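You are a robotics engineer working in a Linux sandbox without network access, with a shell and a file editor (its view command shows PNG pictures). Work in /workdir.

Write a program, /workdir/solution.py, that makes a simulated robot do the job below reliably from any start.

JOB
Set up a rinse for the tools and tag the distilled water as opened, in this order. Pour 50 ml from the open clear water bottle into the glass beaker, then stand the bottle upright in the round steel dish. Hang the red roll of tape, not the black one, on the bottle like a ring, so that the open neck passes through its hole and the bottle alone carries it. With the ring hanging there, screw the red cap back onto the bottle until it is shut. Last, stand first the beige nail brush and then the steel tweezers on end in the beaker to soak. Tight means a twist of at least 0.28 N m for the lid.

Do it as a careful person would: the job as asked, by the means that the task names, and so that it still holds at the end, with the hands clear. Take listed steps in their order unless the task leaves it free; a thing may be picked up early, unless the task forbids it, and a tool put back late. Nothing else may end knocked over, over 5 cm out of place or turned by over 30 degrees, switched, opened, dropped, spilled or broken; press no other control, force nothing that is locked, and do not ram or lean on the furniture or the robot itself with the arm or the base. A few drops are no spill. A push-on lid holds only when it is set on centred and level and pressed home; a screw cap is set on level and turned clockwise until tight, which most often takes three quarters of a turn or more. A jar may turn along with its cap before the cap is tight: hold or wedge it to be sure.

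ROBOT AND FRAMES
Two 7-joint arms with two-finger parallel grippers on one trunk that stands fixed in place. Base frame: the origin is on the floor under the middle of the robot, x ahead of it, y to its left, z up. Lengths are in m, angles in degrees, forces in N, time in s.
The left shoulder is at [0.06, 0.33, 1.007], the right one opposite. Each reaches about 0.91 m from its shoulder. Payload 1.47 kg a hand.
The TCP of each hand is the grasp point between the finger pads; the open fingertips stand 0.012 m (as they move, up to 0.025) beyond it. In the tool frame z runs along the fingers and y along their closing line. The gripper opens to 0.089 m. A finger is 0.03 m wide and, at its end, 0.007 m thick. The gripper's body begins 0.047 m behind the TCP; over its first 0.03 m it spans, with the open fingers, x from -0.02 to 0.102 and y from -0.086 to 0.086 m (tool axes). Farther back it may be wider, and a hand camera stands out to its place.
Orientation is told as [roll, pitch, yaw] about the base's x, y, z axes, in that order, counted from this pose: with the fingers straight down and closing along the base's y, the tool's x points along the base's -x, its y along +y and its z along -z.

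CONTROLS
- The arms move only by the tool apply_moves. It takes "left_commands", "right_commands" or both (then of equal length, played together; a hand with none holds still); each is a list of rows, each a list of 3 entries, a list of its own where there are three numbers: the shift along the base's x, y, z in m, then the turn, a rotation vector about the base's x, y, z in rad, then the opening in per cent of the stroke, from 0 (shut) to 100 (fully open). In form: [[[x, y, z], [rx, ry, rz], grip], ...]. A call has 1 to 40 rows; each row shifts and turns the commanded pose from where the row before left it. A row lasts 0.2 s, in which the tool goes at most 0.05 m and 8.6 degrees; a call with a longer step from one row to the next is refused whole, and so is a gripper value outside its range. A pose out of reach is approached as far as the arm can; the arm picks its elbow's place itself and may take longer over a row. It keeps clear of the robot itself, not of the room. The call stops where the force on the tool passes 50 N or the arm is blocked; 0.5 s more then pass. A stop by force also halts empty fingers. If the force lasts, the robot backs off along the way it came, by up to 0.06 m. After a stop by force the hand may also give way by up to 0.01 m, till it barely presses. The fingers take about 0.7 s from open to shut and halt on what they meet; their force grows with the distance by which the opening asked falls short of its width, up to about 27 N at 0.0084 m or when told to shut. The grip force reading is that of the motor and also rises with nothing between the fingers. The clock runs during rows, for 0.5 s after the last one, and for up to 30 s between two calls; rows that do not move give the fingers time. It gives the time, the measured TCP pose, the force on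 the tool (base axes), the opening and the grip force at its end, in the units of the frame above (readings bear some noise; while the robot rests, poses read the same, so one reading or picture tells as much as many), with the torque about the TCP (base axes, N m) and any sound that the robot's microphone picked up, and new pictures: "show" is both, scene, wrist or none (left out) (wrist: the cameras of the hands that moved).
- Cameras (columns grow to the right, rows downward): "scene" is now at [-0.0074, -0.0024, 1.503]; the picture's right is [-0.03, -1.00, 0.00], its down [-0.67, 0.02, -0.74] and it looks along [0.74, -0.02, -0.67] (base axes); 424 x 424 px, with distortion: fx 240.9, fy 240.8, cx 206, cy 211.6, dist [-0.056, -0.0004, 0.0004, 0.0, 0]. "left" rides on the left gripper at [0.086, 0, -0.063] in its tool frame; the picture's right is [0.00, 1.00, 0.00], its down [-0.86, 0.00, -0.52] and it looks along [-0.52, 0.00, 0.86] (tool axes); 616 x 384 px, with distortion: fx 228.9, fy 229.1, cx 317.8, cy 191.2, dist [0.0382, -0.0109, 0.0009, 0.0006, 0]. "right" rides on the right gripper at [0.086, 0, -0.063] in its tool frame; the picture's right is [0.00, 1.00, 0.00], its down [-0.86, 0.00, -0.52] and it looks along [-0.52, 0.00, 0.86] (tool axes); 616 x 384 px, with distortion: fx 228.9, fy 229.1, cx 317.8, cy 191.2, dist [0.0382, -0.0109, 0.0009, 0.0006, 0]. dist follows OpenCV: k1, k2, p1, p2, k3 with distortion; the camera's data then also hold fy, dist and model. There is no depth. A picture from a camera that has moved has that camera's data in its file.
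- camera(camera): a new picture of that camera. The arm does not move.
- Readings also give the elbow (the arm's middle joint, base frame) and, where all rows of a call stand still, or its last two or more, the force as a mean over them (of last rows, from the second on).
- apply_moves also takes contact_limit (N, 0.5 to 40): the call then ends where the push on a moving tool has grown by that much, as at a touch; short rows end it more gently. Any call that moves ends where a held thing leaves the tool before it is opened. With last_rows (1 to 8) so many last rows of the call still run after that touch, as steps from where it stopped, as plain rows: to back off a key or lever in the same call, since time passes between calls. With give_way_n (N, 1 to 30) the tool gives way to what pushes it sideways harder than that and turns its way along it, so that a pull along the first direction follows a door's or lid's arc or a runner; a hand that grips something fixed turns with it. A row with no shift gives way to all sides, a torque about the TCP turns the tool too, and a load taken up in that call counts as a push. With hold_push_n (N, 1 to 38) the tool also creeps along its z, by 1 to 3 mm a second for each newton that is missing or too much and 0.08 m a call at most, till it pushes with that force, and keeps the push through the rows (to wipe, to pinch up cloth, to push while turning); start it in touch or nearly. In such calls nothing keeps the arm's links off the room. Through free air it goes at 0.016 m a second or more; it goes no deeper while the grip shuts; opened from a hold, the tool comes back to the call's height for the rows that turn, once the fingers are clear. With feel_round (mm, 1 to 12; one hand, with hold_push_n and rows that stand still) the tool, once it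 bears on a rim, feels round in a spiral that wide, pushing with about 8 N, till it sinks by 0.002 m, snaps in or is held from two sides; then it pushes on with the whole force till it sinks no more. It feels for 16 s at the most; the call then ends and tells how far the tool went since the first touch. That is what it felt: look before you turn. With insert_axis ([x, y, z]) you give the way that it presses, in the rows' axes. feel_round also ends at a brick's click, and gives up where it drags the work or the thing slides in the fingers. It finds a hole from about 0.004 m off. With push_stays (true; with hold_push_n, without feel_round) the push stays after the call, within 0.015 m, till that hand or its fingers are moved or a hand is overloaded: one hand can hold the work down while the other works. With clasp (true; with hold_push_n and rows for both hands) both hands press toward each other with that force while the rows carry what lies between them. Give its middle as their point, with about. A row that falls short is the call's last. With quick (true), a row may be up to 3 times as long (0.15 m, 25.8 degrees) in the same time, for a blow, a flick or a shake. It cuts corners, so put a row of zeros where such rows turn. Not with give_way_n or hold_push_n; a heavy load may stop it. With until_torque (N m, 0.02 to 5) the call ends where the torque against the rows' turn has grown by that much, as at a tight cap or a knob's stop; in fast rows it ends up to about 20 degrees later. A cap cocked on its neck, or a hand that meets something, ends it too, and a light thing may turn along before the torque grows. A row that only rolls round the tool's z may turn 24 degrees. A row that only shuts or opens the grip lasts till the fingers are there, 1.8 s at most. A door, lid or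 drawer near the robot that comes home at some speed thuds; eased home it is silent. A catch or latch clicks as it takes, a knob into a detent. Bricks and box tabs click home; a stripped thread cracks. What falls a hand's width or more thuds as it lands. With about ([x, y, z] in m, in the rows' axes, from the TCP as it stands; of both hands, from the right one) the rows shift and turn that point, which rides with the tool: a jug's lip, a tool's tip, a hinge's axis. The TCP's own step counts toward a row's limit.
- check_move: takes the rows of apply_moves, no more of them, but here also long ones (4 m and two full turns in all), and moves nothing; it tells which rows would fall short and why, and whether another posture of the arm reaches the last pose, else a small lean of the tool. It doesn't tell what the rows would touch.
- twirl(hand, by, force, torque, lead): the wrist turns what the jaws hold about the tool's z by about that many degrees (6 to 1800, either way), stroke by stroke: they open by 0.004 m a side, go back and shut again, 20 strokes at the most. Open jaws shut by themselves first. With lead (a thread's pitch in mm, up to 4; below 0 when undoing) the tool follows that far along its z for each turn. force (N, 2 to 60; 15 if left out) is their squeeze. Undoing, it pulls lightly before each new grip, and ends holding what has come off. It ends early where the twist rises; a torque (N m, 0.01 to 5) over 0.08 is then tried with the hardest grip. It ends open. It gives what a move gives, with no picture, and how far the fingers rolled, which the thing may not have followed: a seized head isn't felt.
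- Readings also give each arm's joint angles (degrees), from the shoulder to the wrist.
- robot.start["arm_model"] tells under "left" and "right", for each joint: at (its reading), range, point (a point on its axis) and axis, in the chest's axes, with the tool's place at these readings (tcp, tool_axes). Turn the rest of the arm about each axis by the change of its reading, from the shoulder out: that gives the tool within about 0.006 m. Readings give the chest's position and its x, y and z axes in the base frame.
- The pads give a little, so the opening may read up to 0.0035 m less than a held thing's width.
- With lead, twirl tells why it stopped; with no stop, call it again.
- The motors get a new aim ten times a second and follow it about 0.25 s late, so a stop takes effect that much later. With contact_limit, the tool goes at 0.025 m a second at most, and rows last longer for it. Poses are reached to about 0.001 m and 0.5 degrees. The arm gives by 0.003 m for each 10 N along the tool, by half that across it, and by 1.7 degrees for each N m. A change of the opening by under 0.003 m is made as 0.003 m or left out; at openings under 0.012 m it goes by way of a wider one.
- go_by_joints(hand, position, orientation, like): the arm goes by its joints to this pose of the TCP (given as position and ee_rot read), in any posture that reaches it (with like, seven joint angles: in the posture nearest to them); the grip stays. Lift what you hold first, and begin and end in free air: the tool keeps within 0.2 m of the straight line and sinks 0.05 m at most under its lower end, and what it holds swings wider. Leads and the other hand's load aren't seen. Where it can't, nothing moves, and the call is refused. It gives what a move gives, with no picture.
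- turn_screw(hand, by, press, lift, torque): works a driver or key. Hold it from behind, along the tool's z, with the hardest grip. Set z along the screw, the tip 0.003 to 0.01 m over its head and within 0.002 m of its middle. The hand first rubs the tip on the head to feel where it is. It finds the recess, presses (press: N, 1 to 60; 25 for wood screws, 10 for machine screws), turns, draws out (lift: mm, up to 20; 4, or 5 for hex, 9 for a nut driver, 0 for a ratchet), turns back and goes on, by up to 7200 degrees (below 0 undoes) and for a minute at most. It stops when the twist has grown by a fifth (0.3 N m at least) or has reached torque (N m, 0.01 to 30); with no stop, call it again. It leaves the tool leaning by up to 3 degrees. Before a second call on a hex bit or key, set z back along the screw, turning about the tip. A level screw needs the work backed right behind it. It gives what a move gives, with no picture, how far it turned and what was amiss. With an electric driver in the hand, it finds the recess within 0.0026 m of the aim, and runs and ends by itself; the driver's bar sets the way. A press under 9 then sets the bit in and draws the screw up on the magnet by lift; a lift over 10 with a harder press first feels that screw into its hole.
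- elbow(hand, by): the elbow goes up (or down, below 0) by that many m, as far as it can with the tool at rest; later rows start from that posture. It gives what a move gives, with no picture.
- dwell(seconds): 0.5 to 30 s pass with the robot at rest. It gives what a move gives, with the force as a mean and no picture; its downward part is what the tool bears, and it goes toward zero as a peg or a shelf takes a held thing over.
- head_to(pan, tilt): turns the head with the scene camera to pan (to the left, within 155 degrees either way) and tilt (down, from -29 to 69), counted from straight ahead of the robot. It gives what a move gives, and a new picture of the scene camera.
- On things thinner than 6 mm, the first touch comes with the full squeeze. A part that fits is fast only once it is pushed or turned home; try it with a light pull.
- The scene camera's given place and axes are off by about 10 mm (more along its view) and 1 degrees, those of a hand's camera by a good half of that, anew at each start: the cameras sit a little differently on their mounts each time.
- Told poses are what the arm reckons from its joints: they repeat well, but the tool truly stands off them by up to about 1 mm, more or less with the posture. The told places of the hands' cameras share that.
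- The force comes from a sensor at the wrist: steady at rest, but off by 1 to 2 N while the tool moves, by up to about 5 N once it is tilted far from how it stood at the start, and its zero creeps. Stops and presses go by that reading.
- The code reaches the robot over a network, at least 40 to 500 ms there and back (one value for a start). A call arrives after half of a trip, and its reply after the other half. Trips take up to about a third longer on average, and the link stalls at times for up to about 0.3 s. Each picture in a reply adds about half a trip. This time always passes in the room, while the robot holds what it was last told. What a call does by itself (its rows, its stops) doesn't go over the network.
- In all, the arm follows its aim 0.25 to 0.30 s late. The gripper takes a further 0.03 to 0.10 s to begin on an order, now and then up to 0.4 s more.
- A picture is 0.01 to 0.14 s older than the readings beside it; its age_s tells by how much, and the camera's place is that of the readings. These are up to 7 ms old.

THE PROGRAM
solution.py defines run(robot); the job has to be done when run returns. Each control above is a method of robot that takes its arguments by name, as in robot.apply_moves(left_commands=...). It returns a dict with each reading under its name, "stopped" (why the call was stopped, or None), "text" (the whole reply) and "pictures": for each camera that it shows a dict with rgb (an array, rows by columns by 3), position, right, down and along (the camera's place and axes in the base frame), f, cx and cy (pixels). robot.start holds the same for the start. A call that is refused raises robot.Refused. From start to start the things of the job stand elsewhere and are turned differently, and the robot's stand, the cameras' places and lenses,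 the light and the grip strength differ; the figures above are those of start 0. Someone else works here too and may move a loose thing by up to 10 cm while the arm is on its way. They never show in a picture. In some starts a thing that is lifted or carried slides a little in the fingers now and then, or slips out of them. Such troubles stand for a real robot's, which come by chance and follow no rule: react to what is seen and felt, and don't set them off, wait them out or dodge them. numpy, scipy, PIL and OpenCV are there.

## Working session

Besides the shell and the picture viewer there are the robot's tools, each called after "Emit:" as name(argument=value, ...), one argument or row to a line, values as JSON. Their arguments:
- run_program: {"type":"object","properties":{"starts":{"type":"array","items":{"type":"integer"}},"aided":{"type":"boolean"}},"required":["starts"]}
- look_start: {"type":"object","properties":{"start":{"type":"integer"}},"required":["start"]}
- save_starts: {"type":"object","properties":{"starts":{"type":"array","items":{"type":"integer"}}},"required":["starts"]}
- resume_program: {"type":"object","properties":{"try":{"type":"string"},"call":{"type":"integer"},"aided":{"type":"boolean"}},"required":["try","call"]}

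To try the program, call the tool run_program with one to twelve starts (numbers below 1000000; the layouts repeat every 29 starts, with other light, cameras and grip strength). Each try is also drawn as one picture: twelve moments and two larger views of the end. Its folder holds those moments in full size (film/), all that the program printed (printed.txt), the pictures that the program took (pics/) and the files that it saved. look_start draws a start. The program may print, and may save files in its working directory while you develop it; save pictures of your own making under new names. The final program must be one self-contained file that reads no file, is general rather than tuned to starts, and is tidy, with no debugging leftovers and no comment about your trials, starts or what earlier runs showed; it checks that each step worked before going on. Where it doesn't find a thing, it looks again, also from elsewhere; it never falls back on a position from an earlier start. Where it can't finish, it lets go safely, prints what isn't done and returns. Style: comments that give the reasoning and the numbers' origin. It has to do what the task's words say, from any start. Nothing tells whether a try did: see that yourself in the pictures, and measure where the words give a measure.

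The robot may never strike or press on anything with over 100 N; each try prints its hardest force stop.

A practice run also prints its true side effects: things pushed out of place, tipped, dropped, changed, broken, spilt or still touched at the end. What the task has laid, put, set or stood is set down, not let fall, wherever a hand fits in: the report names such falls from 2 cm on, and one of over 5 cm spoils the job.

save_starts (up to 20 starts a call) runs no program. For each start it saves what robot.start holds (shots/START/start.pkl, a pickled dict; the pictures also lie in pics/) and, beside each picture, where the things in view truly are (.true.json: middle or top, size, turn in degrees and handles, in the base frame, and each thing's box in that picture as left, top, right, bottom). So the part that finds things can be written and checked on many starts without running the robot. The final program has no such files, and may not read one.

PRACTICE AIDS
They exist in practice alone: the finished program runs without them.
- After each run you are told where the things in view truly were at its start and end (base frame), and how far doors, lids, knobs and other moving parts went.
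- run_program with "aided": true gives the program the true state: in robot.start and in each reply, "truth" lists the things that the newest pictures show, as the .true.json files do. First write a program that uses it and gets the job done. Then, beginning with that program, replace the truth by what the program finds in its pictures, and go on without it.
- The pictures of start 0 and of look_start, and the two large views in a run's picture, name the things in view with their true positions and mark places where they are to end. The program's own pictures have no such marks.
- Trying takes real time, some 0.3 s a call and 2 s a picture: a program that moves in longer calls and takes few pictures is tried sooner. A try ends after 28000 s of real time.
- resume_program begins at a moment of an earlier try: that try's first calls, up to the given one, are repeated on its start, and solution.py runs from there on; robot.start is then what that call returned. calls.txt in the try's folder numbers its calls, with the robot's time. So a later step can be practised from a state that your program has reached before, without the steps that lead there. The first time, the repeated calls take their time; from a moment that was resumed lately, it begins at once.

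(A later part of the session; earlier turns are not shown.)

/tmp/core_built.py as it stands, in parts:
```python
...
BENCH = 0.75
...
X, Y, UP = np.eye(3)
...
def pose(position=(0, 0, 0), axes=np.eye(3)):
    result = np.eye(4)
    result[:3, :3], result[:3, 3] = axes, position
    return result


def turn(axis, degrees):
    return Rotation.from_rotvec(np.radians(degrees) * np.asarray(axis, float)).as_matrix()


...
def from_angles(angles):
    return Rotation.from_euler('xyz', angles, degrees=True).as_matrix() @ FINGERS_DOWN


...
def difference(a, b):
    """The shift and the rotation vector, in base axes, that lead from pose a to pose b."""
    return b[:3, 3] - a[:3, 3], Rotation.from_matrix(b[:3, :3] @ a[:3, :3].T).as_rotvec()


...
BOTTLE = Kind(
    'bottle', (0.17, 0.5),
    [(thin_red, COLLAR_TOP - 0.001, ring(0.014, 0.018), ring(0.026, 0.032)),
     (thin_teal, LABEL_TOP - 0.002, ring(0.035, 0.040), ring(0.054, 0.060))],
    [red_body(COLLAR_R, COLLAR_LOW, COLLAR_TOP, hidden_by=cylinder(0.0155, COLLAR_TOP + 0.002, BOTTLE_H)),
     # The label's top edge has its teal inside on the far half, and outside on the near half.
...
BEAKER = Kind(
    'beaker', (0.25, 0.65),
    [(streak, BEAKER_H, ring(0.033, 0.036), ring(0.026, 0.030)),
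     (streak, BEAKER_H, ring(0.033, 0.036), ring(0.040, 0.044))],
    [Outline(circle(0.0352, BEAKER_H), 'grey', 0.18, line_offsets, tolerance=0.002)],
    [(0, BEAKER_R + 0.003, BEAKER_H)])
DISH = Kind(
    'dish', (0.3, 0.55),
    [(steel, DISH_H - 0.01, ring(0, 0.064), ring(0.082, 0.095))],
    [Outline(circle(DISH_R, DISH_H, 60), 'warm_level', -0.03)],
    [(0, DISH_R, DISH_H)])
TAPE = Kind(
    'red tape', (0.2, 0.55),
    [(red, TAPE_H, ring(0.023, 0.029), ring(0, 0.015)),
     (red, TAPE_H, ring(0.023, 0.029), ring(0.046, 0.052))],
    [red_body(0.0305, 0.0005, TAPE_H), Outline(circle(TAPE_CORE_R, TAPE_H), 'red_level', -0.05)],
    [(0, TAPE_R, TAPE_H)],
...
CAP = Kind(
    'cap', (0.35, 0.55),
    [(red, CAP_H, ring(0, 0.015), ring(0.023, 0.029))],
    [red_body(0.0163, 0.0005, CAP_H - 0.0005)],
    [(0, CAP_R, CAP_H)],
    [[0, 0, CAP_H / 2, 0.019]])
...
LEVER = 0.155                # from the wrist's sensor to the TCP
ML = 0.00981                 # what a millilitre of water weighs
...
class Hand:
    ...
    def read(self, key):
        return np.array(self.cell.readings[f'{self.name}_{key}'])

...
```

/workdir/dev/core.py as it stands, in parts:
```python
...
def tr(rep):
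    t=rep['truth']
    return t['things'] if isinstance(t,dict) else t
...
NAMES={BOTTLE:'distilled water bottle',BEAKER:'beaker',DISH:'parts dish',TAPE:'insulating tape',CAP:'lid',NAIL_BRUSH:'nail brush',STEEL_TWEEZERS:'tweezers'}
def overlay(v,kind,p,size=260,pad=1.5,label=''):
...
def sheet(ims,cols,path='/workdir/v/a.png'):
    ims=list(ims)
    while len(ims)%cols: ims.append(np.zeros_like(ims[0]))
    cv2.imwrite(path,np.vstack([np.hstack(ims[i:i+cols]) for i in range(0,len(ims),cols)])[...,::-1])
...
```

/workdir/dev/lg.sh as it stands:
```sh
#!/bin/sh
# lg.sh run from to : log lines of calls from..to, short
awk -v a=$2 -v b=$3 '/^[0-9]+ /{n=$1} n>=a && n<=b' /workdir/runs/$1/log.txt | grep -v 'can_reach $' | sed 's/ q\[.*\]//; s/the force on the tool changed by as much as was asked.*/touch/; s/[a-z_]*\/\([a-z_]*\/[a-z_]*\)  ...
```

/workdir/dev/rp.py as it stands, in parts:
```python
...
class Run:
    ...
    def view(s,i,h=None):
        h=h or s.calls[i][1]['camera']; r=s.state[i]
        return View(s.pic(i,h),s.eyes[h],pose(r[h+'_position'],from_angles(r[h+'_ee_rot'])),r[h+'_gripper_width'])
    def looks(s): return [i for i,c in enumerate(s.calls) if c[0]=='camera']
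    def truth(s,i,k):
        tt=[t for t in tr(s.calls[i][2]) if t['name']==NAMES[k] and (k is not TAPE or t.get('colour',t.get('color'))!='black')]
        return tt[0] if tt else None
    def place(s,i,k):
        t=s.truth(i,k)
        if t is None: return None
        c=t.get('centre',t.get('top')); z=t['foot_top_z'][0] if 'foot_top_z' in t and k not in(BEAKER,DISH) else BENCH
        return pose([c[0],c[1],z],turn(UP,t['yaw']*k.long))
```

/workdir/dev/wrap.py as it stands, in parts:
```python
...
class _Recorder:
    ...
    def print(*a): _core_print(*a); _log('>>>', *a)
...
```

View /workdir/runs/011_start205/film.png

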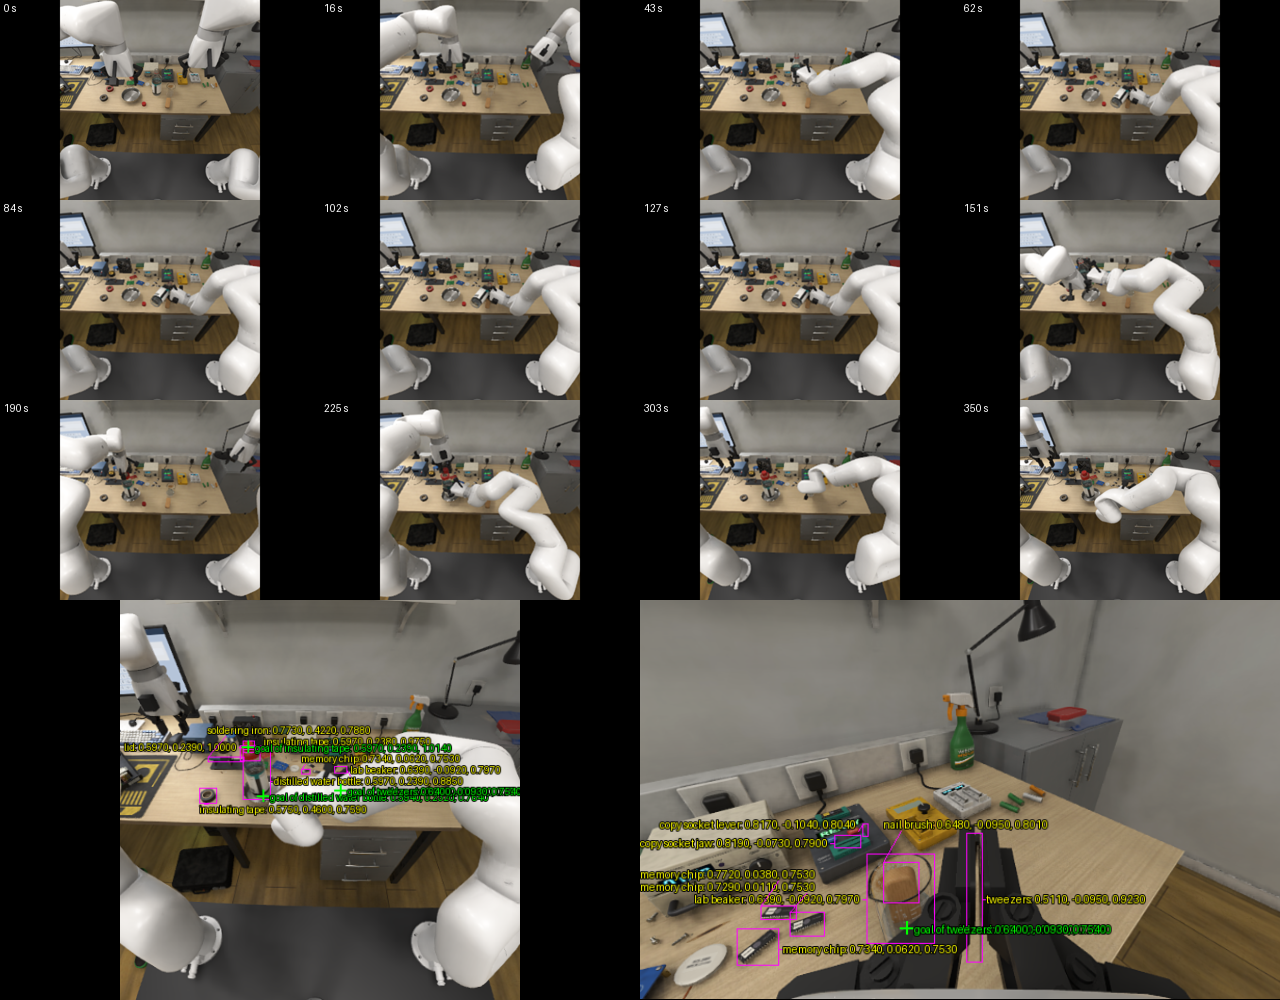

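```bash
cd /workdir/dev; export OMP_NUM_THREADS=1 OPENBLAS_NUM_THREADS=1
cat > t22.py <<'E'
from rp import *
for d in sys.argv[1:]:
    r=Run(d); print(d); on=False
    for i,(n,a,rep) in enumerate(r.calls):
        if not isinstance(rep,dict) or i<5: continue
        T=lambda s:pose(s['right_position'],from_angles(s['right_ee_rot']))
        A,B=T(r.state[i-1]),T(r.state[i]); tilt=lambda T:np.degrees(np.arccos(T[2,0]))
        if tilt(B)<80 or tilt(B)>100 or not .06<r.state[i]['right_gripper_width']<.08: continue
        if n=='apply_moves':
            rows=a['right_commands']; sh=sum(np.array(x[0]) for x in rows); sp=sum(np.array(x[1]) for x in rows); ds,dr=difference(A,B)
            print(f"\n{i} t{rep['t']:.1f} n{len(rows)} cmd {np.degrees(sp@B[:3,2]):.2f} got {np.degrees(dr@B[:3,2]):.2f} tilt {tilt(B):.2f} miss",(ds-sh)*1000,np.degrees(dr-sp)@B[:3,:3],rep['right_joint angles'][-1],end=' ')
        elif n=='dwell':
            z=B[:3,2]; w=(np.array(rep['right_torque'])+np.cross(LEVER*z,rep['right_ft_force']))@np.cross(UP,z)/LEVER
            print(f"{w:.2f}/{-rep['right_mean force'][2]:.2f}"+(f'[{tilt(B):.1f}]' if abs(tilt(B)-tilt(A))>.01 else ''),end=' ')
    print()
E
python3 t22.py 011_start205 011_start206 011_start207 011_start208
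```

```text
011_start205

31 t54.7 n17 cmd 19.16 got 19.40 tilt 89.20 miss [ 0.31 -0.19  0.33] [-0.16  0.05  0.24] -70.6 
33 t55.9 n1 cmd 0.35 got -0.10 tilt 89.10 miss [0.3  0.45 0.7 ] [ 0.   -0.14 -0.45] -70.6 2.46/3.28 2.35/3.28 2.40/3.30 2.45/3.30 2.46/3.28 2.45/3.31 2.45/3.30 2.40/3.31 2.36/3.30 2.42/3.29 2.50/3.31 2.40/3.29 2.40/3.28 2.39/3.25 
48 t73.4 n3 cmd 2.68 got 3.00 tilt 92.10 miss [-0.22 -0.45 -0.57] [-0.08  0.36  0.32] -67.8 2.46/3.22 2.32/3.17 2.36/3.12 2.31/3.13 2.30/3.12 
54 t80.0 n1 cmd 0.38 got 0.10 tilt 92.20 miss [-0.31  0.46  0.01] [ 0.29 -0.14 -0.28] -67.6 2.35/3.15 2.32/3.15 2.27/3.14 
58 t84.4 n1 cmd 0.98 got 1.20 tilt 93.40 miss [ 0.88 -0.32  0.19] [-0.01 -0.14  0.22] -66.1 2.21/3.30 2.13/3.24 2.03/3.17 2.03/3.15 1.97/3.16 2.02/3.12 1.97/3.12 
66 t93.5 n1 cmd 0.08 got 0.00 tilt 93.40 miss [-0.61 -0.27 -0.64] [ 0.09 -0.14 -0.08] -66.3 1.92/2.97 
68 t95.9 n3 cmd -3.85 got -3.70 tilt 89.70 miss [-0.2   0.05  0.1 ] [-0.21  0.25  0.15] -70.3 1.97/2.76 1.96/2.80 1.97/2.81 1.97/2.84 1.90/2.84 1.97/2.87 2.03/2.87 1.97/2.88 1.93/2.87 1.96/2.84 1.97/2.86 1.98/2.87 
81 t111.1 n3 cmd 3.78 got 3.60 tilt 93.30 miss [ 0.09 -0.57  0.26] [ 0.07 -0.25 -0.18] -66.3 1.96/2.93 1.93/2.94 1.97/2.94 
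85 t115.5 n1 cmd 0.48 got 0.30 tilt 93.60 miss [-0.    0.28 -0.16] [-0.19  0.26 -0.18] -66.0 1.95/3.01 1.98/2.99 1.98/3.00 
89 t119.8 n1 cmd 0.48 got 0.60 tilt 94.20 miss [0.1  0.14 0.02] [0.02 0.26 0.12] -65.5 1.96/2.96 1.86/2.95 
92 t123.5 n3 cmd -4.65 got -4.70 tilt 89.50 miss [-0.    0.35  0.7 ] [ 0.01 -0.14 -0.05] -70.4 1.85/2.79 1.86/2.76 1.80/2.75 1.80/2.74 1.86/2.76 1.76/2.78 1.81/2.80 1.80/2.80 1.80/2.82 1.75/2.80 1.81/2.81 1.71/2.81 /workdir/dev/t22.py:7: RuntimeWarning: invalid value encountered in arccos
  A,B=T(r.state[i-1]),T(r.state[i]); tilt=lambda T:np.degrees(np.arccos(T[2,0]))
Traceback (most recent call last):
  File "/workdir/dev/t22.py", line 10, in <module>
    rows=a['right_commands']; sh=sum(np.array(x[0]) for x in rows); sp=sum(np.array(x[1]) for x in rows); ds,dr=difference(A,B)
         ~^^^^^^^^^^^^^^^^^^
KeyError: 'right_commands'
```

```bash
cd /workdir/dev; export OMP_NUM_THREADS=1 OPENBLAS_NUM_THREADS=1
sed -i "s/if n=='apply_moves':/if n=='apply_moves' and 'right_commands' in a:/; s/np.arccos(T\[2,0\])/np.arccos(np.clip(T[2,0],-1,1))/; s/if tilt(B)<80 or/if abs(B[2,2])>.1 or tilt(B)<80 or/" t22.py; python3 t22.py 011_start206 011_start207 011_start208; python3 - <<'E'
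from rp import *
r=Run('011_start205'); print(r.calls[54][2]['text']); print(r.calls[55][2]['text'])
E
```

```text
011_start206

31 t51.8 n17 cmd 19.67 got 19.50 tilt 89.30 miss [-0.4   0.56  0.94] [ 0.38  0.01 -0.18] -64.3 
33 t52.7 n1 cmd 0.64 got 0.89 tilt 90.20 miss [ 0.28 -0.1   0.01] [-0.04  0.02  0.24] -61.0 2.29/1.87[90.1] 2.29/1.87 2.24/1.86 2.29/1.86 2.30/1.88 2.29/1.86 2.19/1.87 2.24/1.85 2.29/1.87 2.29/1.88 2.25/1.89 2.29/1.88 2.29/1.88 2.29/1.90 
48 t68.8 n3 cmd 2.06 got 2.10 tilt 92.20 miss [-0.31  0.21  0.27] [0.27 0.02 0.04] -59.2 2.22/1.97 2.12/1.96 2.21/1.94 2.12/1.92 2.22/1.92 
54 t74.9 n1 cmd 0.66 got 0.70 tilt 92.90 miss [-0.32 -0.7  -1.32] [-0.12  0.03  0.04] -58.4 2.12/1.81 2.12/1.76 2.02/1.73 2.02/1.70[93.0] 2.02/1.70 2.02/1.69 
61 t82.1 n1 cmd 0.35 got 0.20 tilt 93.20 miss [0.7  0.44 1.24] [ 0.02  0.03 -0.15] -58.0 1.93/1.72 1.98/1.70 1.93/1.67 1.93/1.67 1.92/1.67 
67 t88.3 n1 cmd 0.46 got 0.60 tilt 93.80 miss [-0.25 -0.27  0.32] [-0.06 -0.46  0.14] -57.3 1.88/1.54 1.84/1.50 1.83/1.50 1.88/1.48 
72 t93.3 n1 cmd 0.15 got -0.10 tilt 93.70 miss [-0.41  0.12  0.11] [-0.16  0.04 -0.26] -57.6 1.80/1.58 1.84/1.55 1.84/1.53 
76 t98.1 n1 cmd 0.55 got 0.70 tilt 94.40 miss [ 0.34 -0.39 -0.19] [0.1  0.04 0.15] -56.3 1.69/1.32[94.5] 
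78 t101.1 n3 cmd -4.54 got -4.70 tilt 89.80 miss [0.08 0.7  0.21] [ 0.05  0.03 -0.16] -61.0 1.66/1.32 1.72/1.32 1.66/1.33 1.63/1.33 1.72/1.32 1.73/1.33 1.72/1.32 1.72/1.32 1.72/1.32 1.72/1.32 1.66/1.32 1.66/1.31 
011_start207

31 t51.9 n17 cmd 20.12 got 20.31 tilt 90.00 miss [ 0.49 -0.31 -0.35] [ 0.49 -0.11  0.18] -79.3 
33 t52.9 n1 cmd -0.08 got -0.20 tilt 89.80 miss [-0.19  0.41  0.4 ] [ 0.05 -0.22 -0.12] -79.0 2.51/4.36 2.45/4.39 2.45/4.42 2.39/4.43 2.39/4.42 2.44/4.40 2.45/4.40 2.46/4.41 2.42/4.40 2.45/4.41 2.42/4.41 2.49/4.42 2.45/4.45 2.46/4.48 
48 t69.6 n3 cmd 2.35 got 2.50 tilt 92.30 miss [ 0.1  -0.06  0.02] [0.08 0.28 0.15] -77.0 2.42/4.17 2.32/4.12 2.28/4.11 2.32/4.10 2.35/4.08 
54 t76.0 n1 cmd 0.55 got 0.20 tilt 92.50 miss [ 0.24 -0.27 -0.27] [-0.18 -0.21 -0.35] -76.2 2.22/4.21[92.6] 2.25/4.16 2.25/4.15 2.22/4.14 2.21/4.12 
60 t82.4 n1 cmd 0.80 got 0.80 tilt 93.40 miss [0.32 0.91 0.29] [0.12 0.09 0.  ] -75.7 2.14/4.19 2.13/4.13 2.08/4.08 2.08/4.05 2.13/4.03 2.08/3.99 2.01/3.96 2.08/3.95 1.98/3.96 
70 t93.2 n1 cmd 0.30 got 0.30 tilt 93.70 miss [ 0.14 -0.25  0.18] [-0.19  0.09  0.  ] -75.2 2.01/3.93 1.92/3.91 
73 t96.7 n3 cmd -3.78 got -3.40 tilt 90.30 miss [-0.09  0.31 -0.5 ] [0.35 0.1  0.38] -79.1 1.94/3.58 1.87/3.59 1.90/3.60 1.96/3.59 2.00/3.59 1.90/3.56 1.90/3.55 1.90/3.56 1.91/3.56 1.90/3.58 1.90/3.57 1.93/3.56 
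011_start208

31 t56.4 n17 cmd 19.07 got 18.89 tilt 88.60 miss [-0.88 -0.13  0.48] [ 0.3   0.37 -0.18] -71.4 
33 t57.7 n1 cmd -0.30 got -0.40 tilt 88.20 miss [0.35 0.54 0.04] [-0.18  0.05 -0.1 ] -71.4 2.32/-0.04[88.3] 2.32/-0.04 2.24/-0.01 2.34/0.01 2.27/0.01 2.34/-0.00 2.28/-0.01 2.23/0.01 2.32/-0.01 2.32/-0.02 2.38/0.01 2.22/0.02 2.26/0.02 2.22/0.01 
48 t75.6 n3 cmd 2.26 got 2.40 tilt 90.70 miss [-0.26 -0.61  0.43] [0.25 0.05 0.14] -69.0 2.25/-0.03 2.22/-0.04 2.24/-0.01 
52 t80.1 n1 cmd 0.56 got 0.40 tilt 91.10 miss [1.19 0.35 0.06] [-0.03 -0.44 -0.16] -68.0 2.23/-0.11[91.2] 2.17/-0.10 2.25/-0.10 
56 t84.6 n1 cmd 0.76 got 0.80 tilt 92.00 miss [-0.68 -0.19  0.2 ] [-0.28  0.05  0.05] -67.2 2.30/-0.12 2.29/-0.11 2.30/-0.11 
60 t89.1 n1 cmd 0.65 got 0.50 tilt 92.50 miss [-0.76 -0.02 -0.06] [ 0.06  0.05 -0.15] -66.8 2.27/0.01[92.4] 2.25/-0.01 2.17/-0.01 
64 t93.6 n1 cmd 0.95 got 1.30 tilt 93.70 miss [0.74 0.85 0.08] [0.2  0.05 0.35] -65.4 2.07/0.01 1.99/-0.08 1.91/-0.13 1.89/-0.20 1.88/-0.23 1.89/-0.23 1.78/-0.27 
72 t103.2 n3 cmd -5.40 got -5.50 tilt 88.20 miss [-0.15  0.14  0.64] [-0.19  0.14 -0.1 ] -71.3 1.84/-0.52 1.81/-0.51 1.84/-0.50 1.81/-0.53 1.84/-0.53 1.84/-0.53 1.79/-0.51[88.3] 1.81/-0.51[88.2] 1.90/-0.53[88.3] 1.81/-0.51[88.2] 1.81/-0.49[88.3] 1.84/-0.49[88.2] 
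t: 80.0
left_position: [0.4604, 0.48, 1.1202]
left_ee_rot: [0.1, 0.1, 59.9]
left_ft_force: [-0.2, 0.0, 0.1]
left_torque: [-0.01, -0.04, -0.01]
left_gripper_width: 0.0887
left_finger_force: 0.0
left_joint angles: [41.7, -16.2, -52.4, 101.0, -12.8, 89.2, -129.5]
left_elbow: [0.05, 0.3949, 1.2969]
right_position: [0.5467, -0.0405, 0.8856]
right_ee_rot: [-90.3, -2.2, 150.2]
right_ft_force: [-2.8, -4.0, -3.3]
right_torque: [0.09, -0.15, -0.05]
right_gripper_width: 0.0707
right_finger_force: 27.5
right_joint angles: [36.9, 25.8, -23.0, 137.0, 136.3, 83.3, -67.6]
right_elbow: [0.2091, -0.2442, 1.25]
right joints allow a turn about the tool's z of: [250.0, -150.0]
chest position: [-0.0001, -0.0001, 1.0068]
chest axes: [[1.0, 0.0, 0.0], [0.0, 1.0, 0.0], [0.0, 0.0, 1.0]]
head pan, tilt: [1.3, 50.6]
t: 81.2
left_position: [0.4605, 0.48, 1.1202]
left_ee_rot: [0.1, 0.1, 59.9]
left_ft_force: [0.0, -0.1, -0.1]
left_mean force: [-0.1, -0.03, 0.07]
left_torque: [0.02, 0.0, 0.0]
left_gripper_width: 0.0887
left_finger_force: 0.0
left_joint angles: [41.7, -16.2, -52.4, 101.0, -12.8, 89.2, -129.5]
left_elbow: [0.05, 0.3949, 1.2969]
right_position: [0.5467, -0.0403, 0.8858]
right_ee_rot: [-90.3, -2.2, 150.2]
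right_ft_force: [-2.6, -4.0, -3.1]
right_mean force: [-2.67, -4.01, -3.15]
right_torque: [0.06, -0.12, -0.03]
right_gripper_width: 0.0707
right_finger_force: 27.3
right_joint angles: [36.9, 25.8, -23.0, 136.9, 136.3, 83.3, -67.5]
right_elbow: [0.2091, -0.2442, 1.25]
chest position: [-0.0001, -0.0001, 1.0068]
chest axes: [[1.0, 0.0, 0.0], [0.0, 1.0, 0.0], [0.0, 0.0, 1.0]]
head pan, tilt: [1.3, 50.6]
```

```bash
cd /workdir/dev; export OMP_NUM_THREADS=1 OPENBLAS_NUM_THREADS=1
cat > t23.py <<'E'
from rp import *
from scipy.optimize import least_squares
D=[]
for d in sys.argv[1:]:
    r=Run(d); ev=[]; seg=0
    for i,(n,a,rep) in enumerate(r.calls):
        if not isinstance(rep,dict) or i<5 or 't' not in rep: continue
        B=pose(rep['right_position'],from_angles(rep['right_ee_rot'])); th=np.degrees(np.arccos(np.clip(B[2,0],-1,1)))
        if abs(B[2,2])>.1 or not 80<th<100 or not .06<rep['right_gripper_width']<.08: continue
        if n=='apply_moves' and 'right_commands' in a: seg+=1; ev.append(('m',rep['t'],th,len(a['right_commands'])))
        elif n=='dwell':
            z=B[:3,2]; w=(np.array(rep['right_torque'])+np.cross(LEVER*z,rep['right_ft_force']))@np.cross(UP,z)/LEVER
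            ev.append(('w',rep['t'],w/ML,-rep['right_mean force'][2]/ML,seg))
    D.append(ev)
def sim(ev,th0,S,k,p,lag=0.25):
    M=[e for e in ev if e[0]=='m']; ts=[];hs=[]; prev=M[0][2]
    for _,t,th,n in M: ts+=[t-.5-.2*n+lag,t-.5+lag]; hs+=[prev,th]; prev=th
    T=np.arange(ev[0][1],ev[-1][1]+.2,.1); H=np.interp(T,ts,hs); V=np.zeros(len(T))
    for j in range(1,len(T)): V[j]=V[j-1]+.1*k*(max(S*(H[j]-th0)-V[j-1],0)/20)**p
    return T,V
def res(x,p,show=False):
    R=[]
    for j,ev in enumerate(D):
        T,V=sim(ev,x[2+2*j],x[0],x[1],p); W=np.array([e[1:] for e in ev if e[0]=='w'])
        v=np.interp(W[:,0],T,V); a=x[3+2*j]-v-W[:,1]; R.append(a/4)
        v=np.interp(W[:,0]-.5,T,V); f=W[:,2]+v; same=np.diff(W[:,3])==0; R.append(np.diff(f)[same]/1.9)
        if show: print(sys.argv[1+j],f'onset {x[2+2*j]:.2f} full {x[3+2*j]:.1f} poured {V[-1]:.1f} sd {a.std():.1f} {np.diff(f)[same].std():.2f}  direct {W[:14,1].mean()-W[-12:,1].mean():.1f}')
    return np.concatenate(R)
for p in (1,1.5,2,2.5):
    x=np.r_[25,5,np.ravel([[91.7,[e for e in ev if e[0]=='w'][0][2]] for ev in D])]
    s=least_squares(res,x,args=(p,)); print('p',p,s.x[:2],2*s.cost,len(s.fun)); res(s.x,p,True)
E
python3 t23.py 011_start205 011_start206 011_start207 011_start208
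```

```text
p 1 [27.26  5.48] 332.39732978776215 377
011_start205 onset 91.63 full 247.1 poured 62.4 sd 4.1 1.88  direct 63.0
011_start206 onset 91.87 full 231.3 poured 59.3 sd 3.6 1.22  direct 59.4
011_start207 onset 91.64 full 249.5 poured 51.9 sd 4.0 1.59  direct 54.2
011_start208 onset 91.97 full 231.7 poured 44.2 sd 4.3 1.66  direct 47.1
p 1.5 [27.25  4.09] 337.2721719396443 377
011_start205 onset 91.48 full 247.1 poured 62.0 sd 4.2 1.88  direct 63.0
011_start206 onset 91.71 full 231.1 poured 59.3 sd 3.7 1.20  direct 59.4
011_start207 onset 91.48 full 249.4 poured 52.0 sd 3.9 1.60  direct 54.2
011_start208 onset 91.80 full 231.9 poured 44.4 sd 4.4 1.68  direct 47.1
p 2 [27.23  2.52] 340.67777148346283 377
011_start205 onset 91.29 full 247.1 poured 61.8 sd 4.2 1.89  direct 63.0
011_start206 onset 91.52 full 231.1 poured 59.2 sd 3.7 1.20  direct 59.4
011_start207 onset 91.29 full 249.4 poured 52.0 sd 3.9 1.60  direct 54.2
011_start208 onset 91.60 full 232.0 poured 44.5 sd 4.4 1.70  direct 47.1
p 2.5 [27.22  1.36] 342.99156051611556 377
011_start205 onset 91.10 full 247.1 poured 61.7 sd 4.2 1.90  direct 63.0
011_start206 onset 91.32 full 231.1 poured 59.2 sd 3.7 1.20  direct 59.4
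011_start207 onset 91.09 full 249.4 poured 52.1 sd 3.9 1.61  direct 54.2
011_start208 onset 91.40 full 232.0 poured 44.6 sd 4.4 1.72  direct 47.1/workdir/dev/t23.py:19: RuntimeWarning: overflow encountered in scalar power
  for j in range(1,len(T)): V[j]=V[j-1]+.1*k*(max(S*(H[j]-th0)-V[j-1],0)/20)**p
numpy/lib/_function_base_impl.py:1518: RuntimeWarning: invalid value encountered in subtract
  a = op(a[slice1], a[slice2])
```

```bash
cd /workdir; W=150 dev/lg.sh 011_start207 86 172 | grep -v "TRUE.*tilt None" 
```

```text
86 116.2 back_out/move r (608.1,13.0,1012.3) x^0.6 w69.5 F[-0.2,0.5,-3.9]
88 119.9 go/move r (579.6,282.2,1010.2) x^2.0 w69.5 F[0.4,0.8,-3.8]
90 123.0 stand_bottle/go/move l (421.7,284.4,1006.7) x^104.0 w88.7 F[-0.6,0.7,0.3]
91 0.0 watch/look left
      TRUE bottle (526.0,155.0,879.0) -> (578.0,280.0,988.0) yaw 55.0 tilt 1
      fit dish 0.94 at (581.1,284.7,770.0) lean 0.0 d(1.9,-0.1,0.0) err (3.1,0.7,0.0)
92 0.0 stand_bottle/look right
      fit bottle 0.93 at (578.5,282.3,986.7) lean 2.3 d(-4.0,-6.9,0.3) err (0.5,2.3,-1.3)
93 124.8 stand_bottle/move r (581.6,283.6,948.1) x^0.3 w69.5 F[0.0,0.4,-3.9]
94 0.0 stand_bottle/look left
      TRUE bottle (578.0,280.0,988.0) -> (581.0,282.0,927.0) yaw 55.0 tilt 1
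      fit dish 0.95 at (580.7,284.5,770.0) lean 0.0 d(-0.3,-0.2,0.0) err (2.7,0.5,0.0)
95 0.0 stand_bottle/look right
      fit bottle 0.92 at (580.9,284.7,925.7) lean 0.4 d(-0.9,0.6,0.6) err (-0.1,2.7,-1.3)
96 128.6 stand_bottle/touch r (581.5,283.9,907.5) x^0.2 w69.5 F[-0.1,0.3,-2.4] STOP stopped in row 14 (right hand): touch
97 129.6 release/move r (581.5,283.9,907.6) x^0.2 w88.7 F[-0.2,0.1,-2.2]
98 131.7 back_out/move r (537.0,161.7,906.9) x^0.1 w88.7 F[-0.1,0.3,-2.5]
99 0.0 stand_bottle/look right
      TRUE bottle (581.0,282.0,927.0) -> (582.0,283.0,885.0) yaw 55.0 tilt 0
100 0.0 stand_bottle/look left
      fit bottle 0.73 at (582.9,283.1,886.1) lean 0.0 d(2.0,-1.7,0.6) err (0.9,0.1,1.1)
102 136.7 hang_tape/go/move r (559.0,-440.3,1100.2) x^89.7 w88.7 F[-0.2,0.0,-0.3]
104 141.1 hang_tape/go/move l (645.2,547.0,905.6) x^90.1 w88.7 F[-0.3,0.0,-0.1]
105 0.0 reach_for/look left
      fit red tape 0.96 at (644.3,548.1,759.5) lean 0.0 d(-1.0,0.7,0.0) err (1.3,2.1,0.5)
106 142.9 reach_for/move l (644.7,547.8,810.2) x^90.1 w88.7 F[-0.6,0.4,0.0]
107 0.0 reach_for/look left
      fit red tape 0.98 at (644.3,547.7,759.5) lean 0.0 d(-0.0,-0.4,0.0) err (1.3,1.7,0.5)
108 145.3 reach_for/touch l (643.7,547.9,776.7) x^90.1 w88.7 F[-0.3,-0.2,0.0]
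109 147.3 hang_tape/seize/move l (643.2,548.3,776.3) x^90.1 w62.0 F[-0.7,0.0,-0.2]
110 0.0 lift/look left
      fit red tape 1.00 at (645.1,545.9,762.5) lean 0.5 d(0.8,-1.9,3.0) err (2.1,-0.1,2.5)
111 149.3 hang_tape/back_out/move l (643.8,548.8,897.0) x^90.1 w62.0 F[-0.6,0.0,-0.4]
112 0.0 lift/look left
      TRUE red tape (643.0,546.0,760.0) -> (644.0,546.0,879.0) yaw -106.0 tilt 1
      fit red tape 1.00 at (645.3,546.4,881.8) lean 0.5 d(-0.5,-0.0,-1.4) err (1.3,0.4,2.8)
114 152.8 hang_tape/go/move l (596.0,332.6,1071.4) x^90.0 w62.0 F[-0.6,-0.7,-0.1]
115 0.0 hang_tape/look left
      TRUE red tape (644.0,546.0,879.0) -> (595.0,330.0,1054.0) yaw -136.0 tilt 0
      fit red tape 1.00 at (595.8,330.1,1056.6) lean 0.4 d(-0.4,0.4,0.4) err (0.8,0.1,2.6)
      fit bottle 0.40 at (583.5,282.9,885.5) lean 0.0 d(0.6,-0.2,0.0) err (1.5,-0.1,0.5)
      cand bottle [0.31, 0.01, 0.0]
      fit bottle 0.15 at (676.2,242.5,885.5) lean 0.0 d(-0.7,-0.6,0.0) err (94.2,-40.5,0.5)
116 154.6 hang_tape/move l (583.5,286.1,1038.8) x^90.5 w62.0 F[-0.5,0.1,-0.3]
117 0.0 hang_tape/look left
      TRUE red tape (595.0,330.0,1054.0) -> (582.0,284.0,1021.0) yaw -136.0 tilt 0
      fit red tape 0.95 at (583.6,283.2,1023.7) lean 0.2 d(0.2,-0.5,-0.3) err (1.6,-0.8,2.7)
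118 155.6 hang_tape/move l (583.4,286.3,1034.9) x^90.5 w62.0 F[-0.6,-0.3,-0.5]
119 161.2 hang_tape/touch l (583.6,285.5,993.5) x^90.2 w62.0 F[-0.6,-0.3,0.4] STOP stopped in row 25 (left hand): touch
120 162.3 release/move l (583.6,285.4,993.5) x^90.2 w88.7 F[-0.4,-0.4,0.0]
121 164.6 back_out/move l (596.2,334.4,1071.3) x^90.2 w88.7 F[-0.3,-0.3,-0.2]
122 0.0 hang_tape/look left
      TRUE red tape (582.0,284.0,1021.0) -> (582.0,283.0,976.0) yaw -136.0 tilt 0
      fit red tape 0.97 at (583.6,283.8,979.4) lean 0.2 d(0.0,0.9,3.9) err (1.6,0.8,3.4)
124 168.7 screw_cap/go/move l (521.4,118.9,914.0) x^89.9 w60.0 F[-0.4,0.1,0.3]
125 0.0 reach_for/look left
      fit cap 0.95 at (521.3,119.5,761.0) lean 0.0 d(-0.0,0.1,0.0) err (1.3,-0.5,0.0)
126 170.5 reach_for/move l (521.4,120.0,817.1) x^89.9 w60.0 F[-0.4,-0.1,0.1]
127 0.0 reach_for/look left
      fit cap 1.00 at (521.9,119.9,761.0) lean 0.0 d(0.6,0.4,0.0) err (1.9,-0.1,0.0)
128 172.9 reach_for/touch l (522.6,120.0,783.5) x^89.9 w60.0 F[-0.8,-0.1,0.0]
129 174.7 screw_cap/seize/move l (522.3,119.9,783.3) x^89.9 w34.5 F[-1.0,0.0,0.0]
130 0.0 lift/look left
      fit cap 0.96 at (519.9,118.7,763.8) lean 1.7 d(-2.3,-1.3,2.8) err (-0.1,-1.3,2.8)
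131 176.8 screw_cap/back_out/move l (522.1,120.5,903.9) x^89.9 w34.5 F[-0.4,-0.4,-0.1]
132 0.0 lift/look left
      TRUE cap (520.0,120.0,761.0) -> (520.0,120.0,882.0) yaw -90.0 tilt 0
      fit cap 1.00 at (520.1,119.2,884.8) lean 3.1 d(0.2,-0.3,0.4) err (0.1,-0.8,2.8)
134 184.2 screw_cap/go/move l (540.1,258.0,1077.2) x^93.1 w34.5 F[-0.3,-0.6,-0.3]
135 0.0 screw_cap/look left
      TRUE cap (520.0,120.0,882.0) -> (541.0,259.0,1055.0) yaw 90.0 tilt 3
      fit cap 1.00 at (542.9,261.4,1059.5) lean 2.2 d(1.4,2.4,1.5) err (1.9,2.4,4.5)
      fit red tape 0.93 at (582.4,283.7,979.5) lean 0.9 d(-1.1,0.0,4.0) err (0.4,0.7,3.5)
137 188.8 screw_cap/go/move r (538.6,161.5,903.6) x^0.0 w88.7 F[0.2,0.7,-2.5]
138 0.0 hold_bottle/look right
139 190.4 hold_bottle/move r (557.7,218.2,873.8) x^0.0 w88.7 F[0.1,0.3,-1.9]
140 194.3 hold_bottle/touch r (581.8,284.2,874.1) x^0.0 w88.7 F[0.0,0.4,-2.1]
141 196.1 screw_cap/seize/move r (582.0,284.1,874.2) x^0.0 w69.3 F[-0.1,0.3,-2.0]
142 0.0 screw_cap/look left
      TRUE red tape (582.0,283.0,976.0) -> (583.0,284.0,975.0) yaw -127.0 tilt 4
      fit cap 1.00 at (542.9,261.4,1059.4) lean 2.4 d(-0.2,-0.0,-0.1) err (1.9,2.4,4.4)
      fit red tape 0.93 at (583.5,284.0,978.8) lean 1.9 d(0.9,0.5,3.3) err (0.5,0.0,3.8)
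143 197.8 screw_cap/move l (580.1,280.4,1043.3) x^90.7 w34.5 F[-0.4,-0.1,0.0]
144 0.0 screw_cap/look left
      TRUE cap (541.0,259.0,1055.0) -> (581.0,282.0,1021.0) yaw 90.0 tilt 1
      fit cap 0.92 at (582.7,284.1,1024.8) lean 2.4 d(-1.1,-0.3,-0.9) err (1.7,2.1,3.8)
145 198.8 screw_cap/move l (579.5,280.4,1039.7) x^88.5 w34.5 F[-0.7,0.1,-0.1]
146 200.2 screw_cap/touch l (579.9,280.4,1039.6) x^88.5 w34.5 F[-1.2,-0.4,1.2] STOP stopped in row 4 (left hand): touch
>>> screw the cap on: the cap came down on the rim of the neck
147 201.5 back_out/move l (579.9,280.4,1073.0) x^90.4 w34.5 F[-0.9,0.0,-0.3]
148 202.6 release/move r (582.0,284.2,874.2) x^0.0 w88.7 F[-0.1,0.3,-2.0]
149 205.0 back_out/move r (538.7,161.3,903.8) x^0.0 w88.7 F[0.1,0.2,-2.1]
151 207.0 screw_cap/go/move l (531.3,268.8,1076.3) x^88.6 w34.5 F[-0.2,-0.2,0.2]
152 0.0 screw_cap/look left
      TRUE cap (581.0,282.0,1021.0) -> (534.0,270.0,1057.0) yaw 70.0 tilt 0
      fit cap 0.98 at (536.3,271.4,1060.9) lean 1.3 d(1.2,-0.4,2.9) err (2.3,1.4,3.9)
      fit red tape 0.95 at (583.4,284.0,979.0) lean 1.3 d(0.0,-0.1,3.5) err (0.4,0.0,4.0)
154 208.3 screw_cap/go/move r (539.7,161.7,904.4) x^0.0 w88.7 F[-0.1,0.3,-2.2]
155 0.0 hold_bottle/look right
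156 209.9 hold_bottle/move r (558.6,219.1,873.4) x^0.1 w88.7 F[0.0,0.3,-2.0]
157 213.6 hold_bottle/touch r (583.9,284.8,873.3) x^0.0 w88.7 F[0.0,0.1,-1.9]
158 215.2 screw_cap/seize/move r (584.3,284.9,873.6) x^0.0 w69.3 F[0.0,0.2,-1.8]
159 0.0 screw_cap/look left
      TRUE bottle (582.0,284.0,885.0) -> (584.0,285.0,885.0) yaw 54.0 tilt 0
      fit cap 1.00 at (536.7,271.3,1061.2) lean 1.8 d(0.3,0.2,0.3) err (2.7,1.3,4.2)
      fit red tape 1.00 at (584.0,285.3,978.3) lean 1.2 d(0.7,1.2,2.8) err (0.0,0.3,3.3)
160 217.1 screw_cap/move l (579.0,282.5,1040.9) x^90.0 w34.5 F[-0.7,-0.3,0.2]
161 0.0 screw_cap/look left
      TRUE cap (534.0,270.0,1057.0) -> (581.0,284.0,1022.0) yaw 70.0 tilt 1
      fit cap 0.89 at (582.8,285.6,1025.2) lean 2.4 d(-1.5,0.2,-0.4) err (1.8,1.6,3.2)
162 218.3 screw_cap/move l (579.2,282.7,1037.5) x^88.0 w34.5 F[-0.2,0.5,0.5]
163 221.7 screw_cap/touch l (580.4,282.1,1022.0) x^87.6 w34.5 F[-0.2,-0.4,0.6] STOP stopped in row 14 (left hand): touch
164 248.7 screw_cap l (580.8,282.9,1020.0) x^87.7 w51.5 F[-0.3,-0.3,0.0] rolled 248.0 strokes 4 STOP the twist at the wrist rose to the torque asked f
165 249.8 release/move l (580.8,282.9,1020.0) x^87.7 w59.5 F[-0.2,-0.4,0.2]
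166 251.8 back_out/move l (578.8,282.8,1071.4) x^89.7 w59.5 F[-0.6,-0.5,0.3]
167 0.0 screw_cap/look left
      TRUE cap (581.0,284.0,1022.0) -> (583.0,283.0,1000.0) yaw 161.0 tilt 1
168 253.0 release/move r (584.2,284.5,873.7) x^0.0 w88.7 F[0.0,0.2,-2.0]
169 255.7 back_out/move r (539.5,161.2,904.3) x^0.1 w88.7 F[-0.2,0.3,-2.2]
170 0.0 screw_cap/look right
      TRUE bottle (584.0,284.0,886.0) -> (585.0,285.0,885.0) yaw 54.0 tilt 0
      TRUE red tape (583.0,284.0,975.0) -> (585.0,285.0,975.0) yaw -125.0 tilt 1
      TRUE cap (583.0,283.0,1000.0) -> (585.0,285.0,999.0) yaw 161.0 tilt 0
172 257.9 soak_brush/soak/go/move l (560.1,440.0,1100.4) x^89.8 w59.5 F[-0.3,-0.3,0.1]
```

```bash
cd /workdir/dev; export OMP_NUM_THREADS=1 OPENBLAS_NUM_THREADS=1
python3 - <<'E'
s=open('rp.py').read()
a=s.index("    def truth(s,i,k):")
s=s[:a]+'''    def truth(s,i,k):
        tt=[t for t in tr(s.calls[i][2]) if t['name']==NAMES[k] and not(k is TAPE and t['yaw']==-90.0)]
        return tt[0] if tt else None
    def place(s,i,k):
        t=s.truth(i,k)
        if t is None: return None
        if k in (BEAKER,DISH): return pose([*t['top'][:2],BENCH])
        return pose(np.array(t['centre'])-[0,0,t['size'][2]/2],turn(UP,t['yaw']*k.long))
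'''
open('rp.py','w').write(s)
E
python3 - <<'E'
from rp import *
r=Run('011_start207'); ims=[]
for i,k in [(107,TAPE),(110,TAPE),(115,TAPE),(115,BOTTLE),(117,TAPE),(122,TAPE),(127,CAP),(130,CAP),(132,CAP),(135,TAPE),(144,CAP),(167,CAP)]:
    ims.append(overlay(r.view(i),k,r.place(i,k),size=380,pad=1.25,label=f'{i}'))
sheet(ims,4)
E
```

```text
(no output)
```

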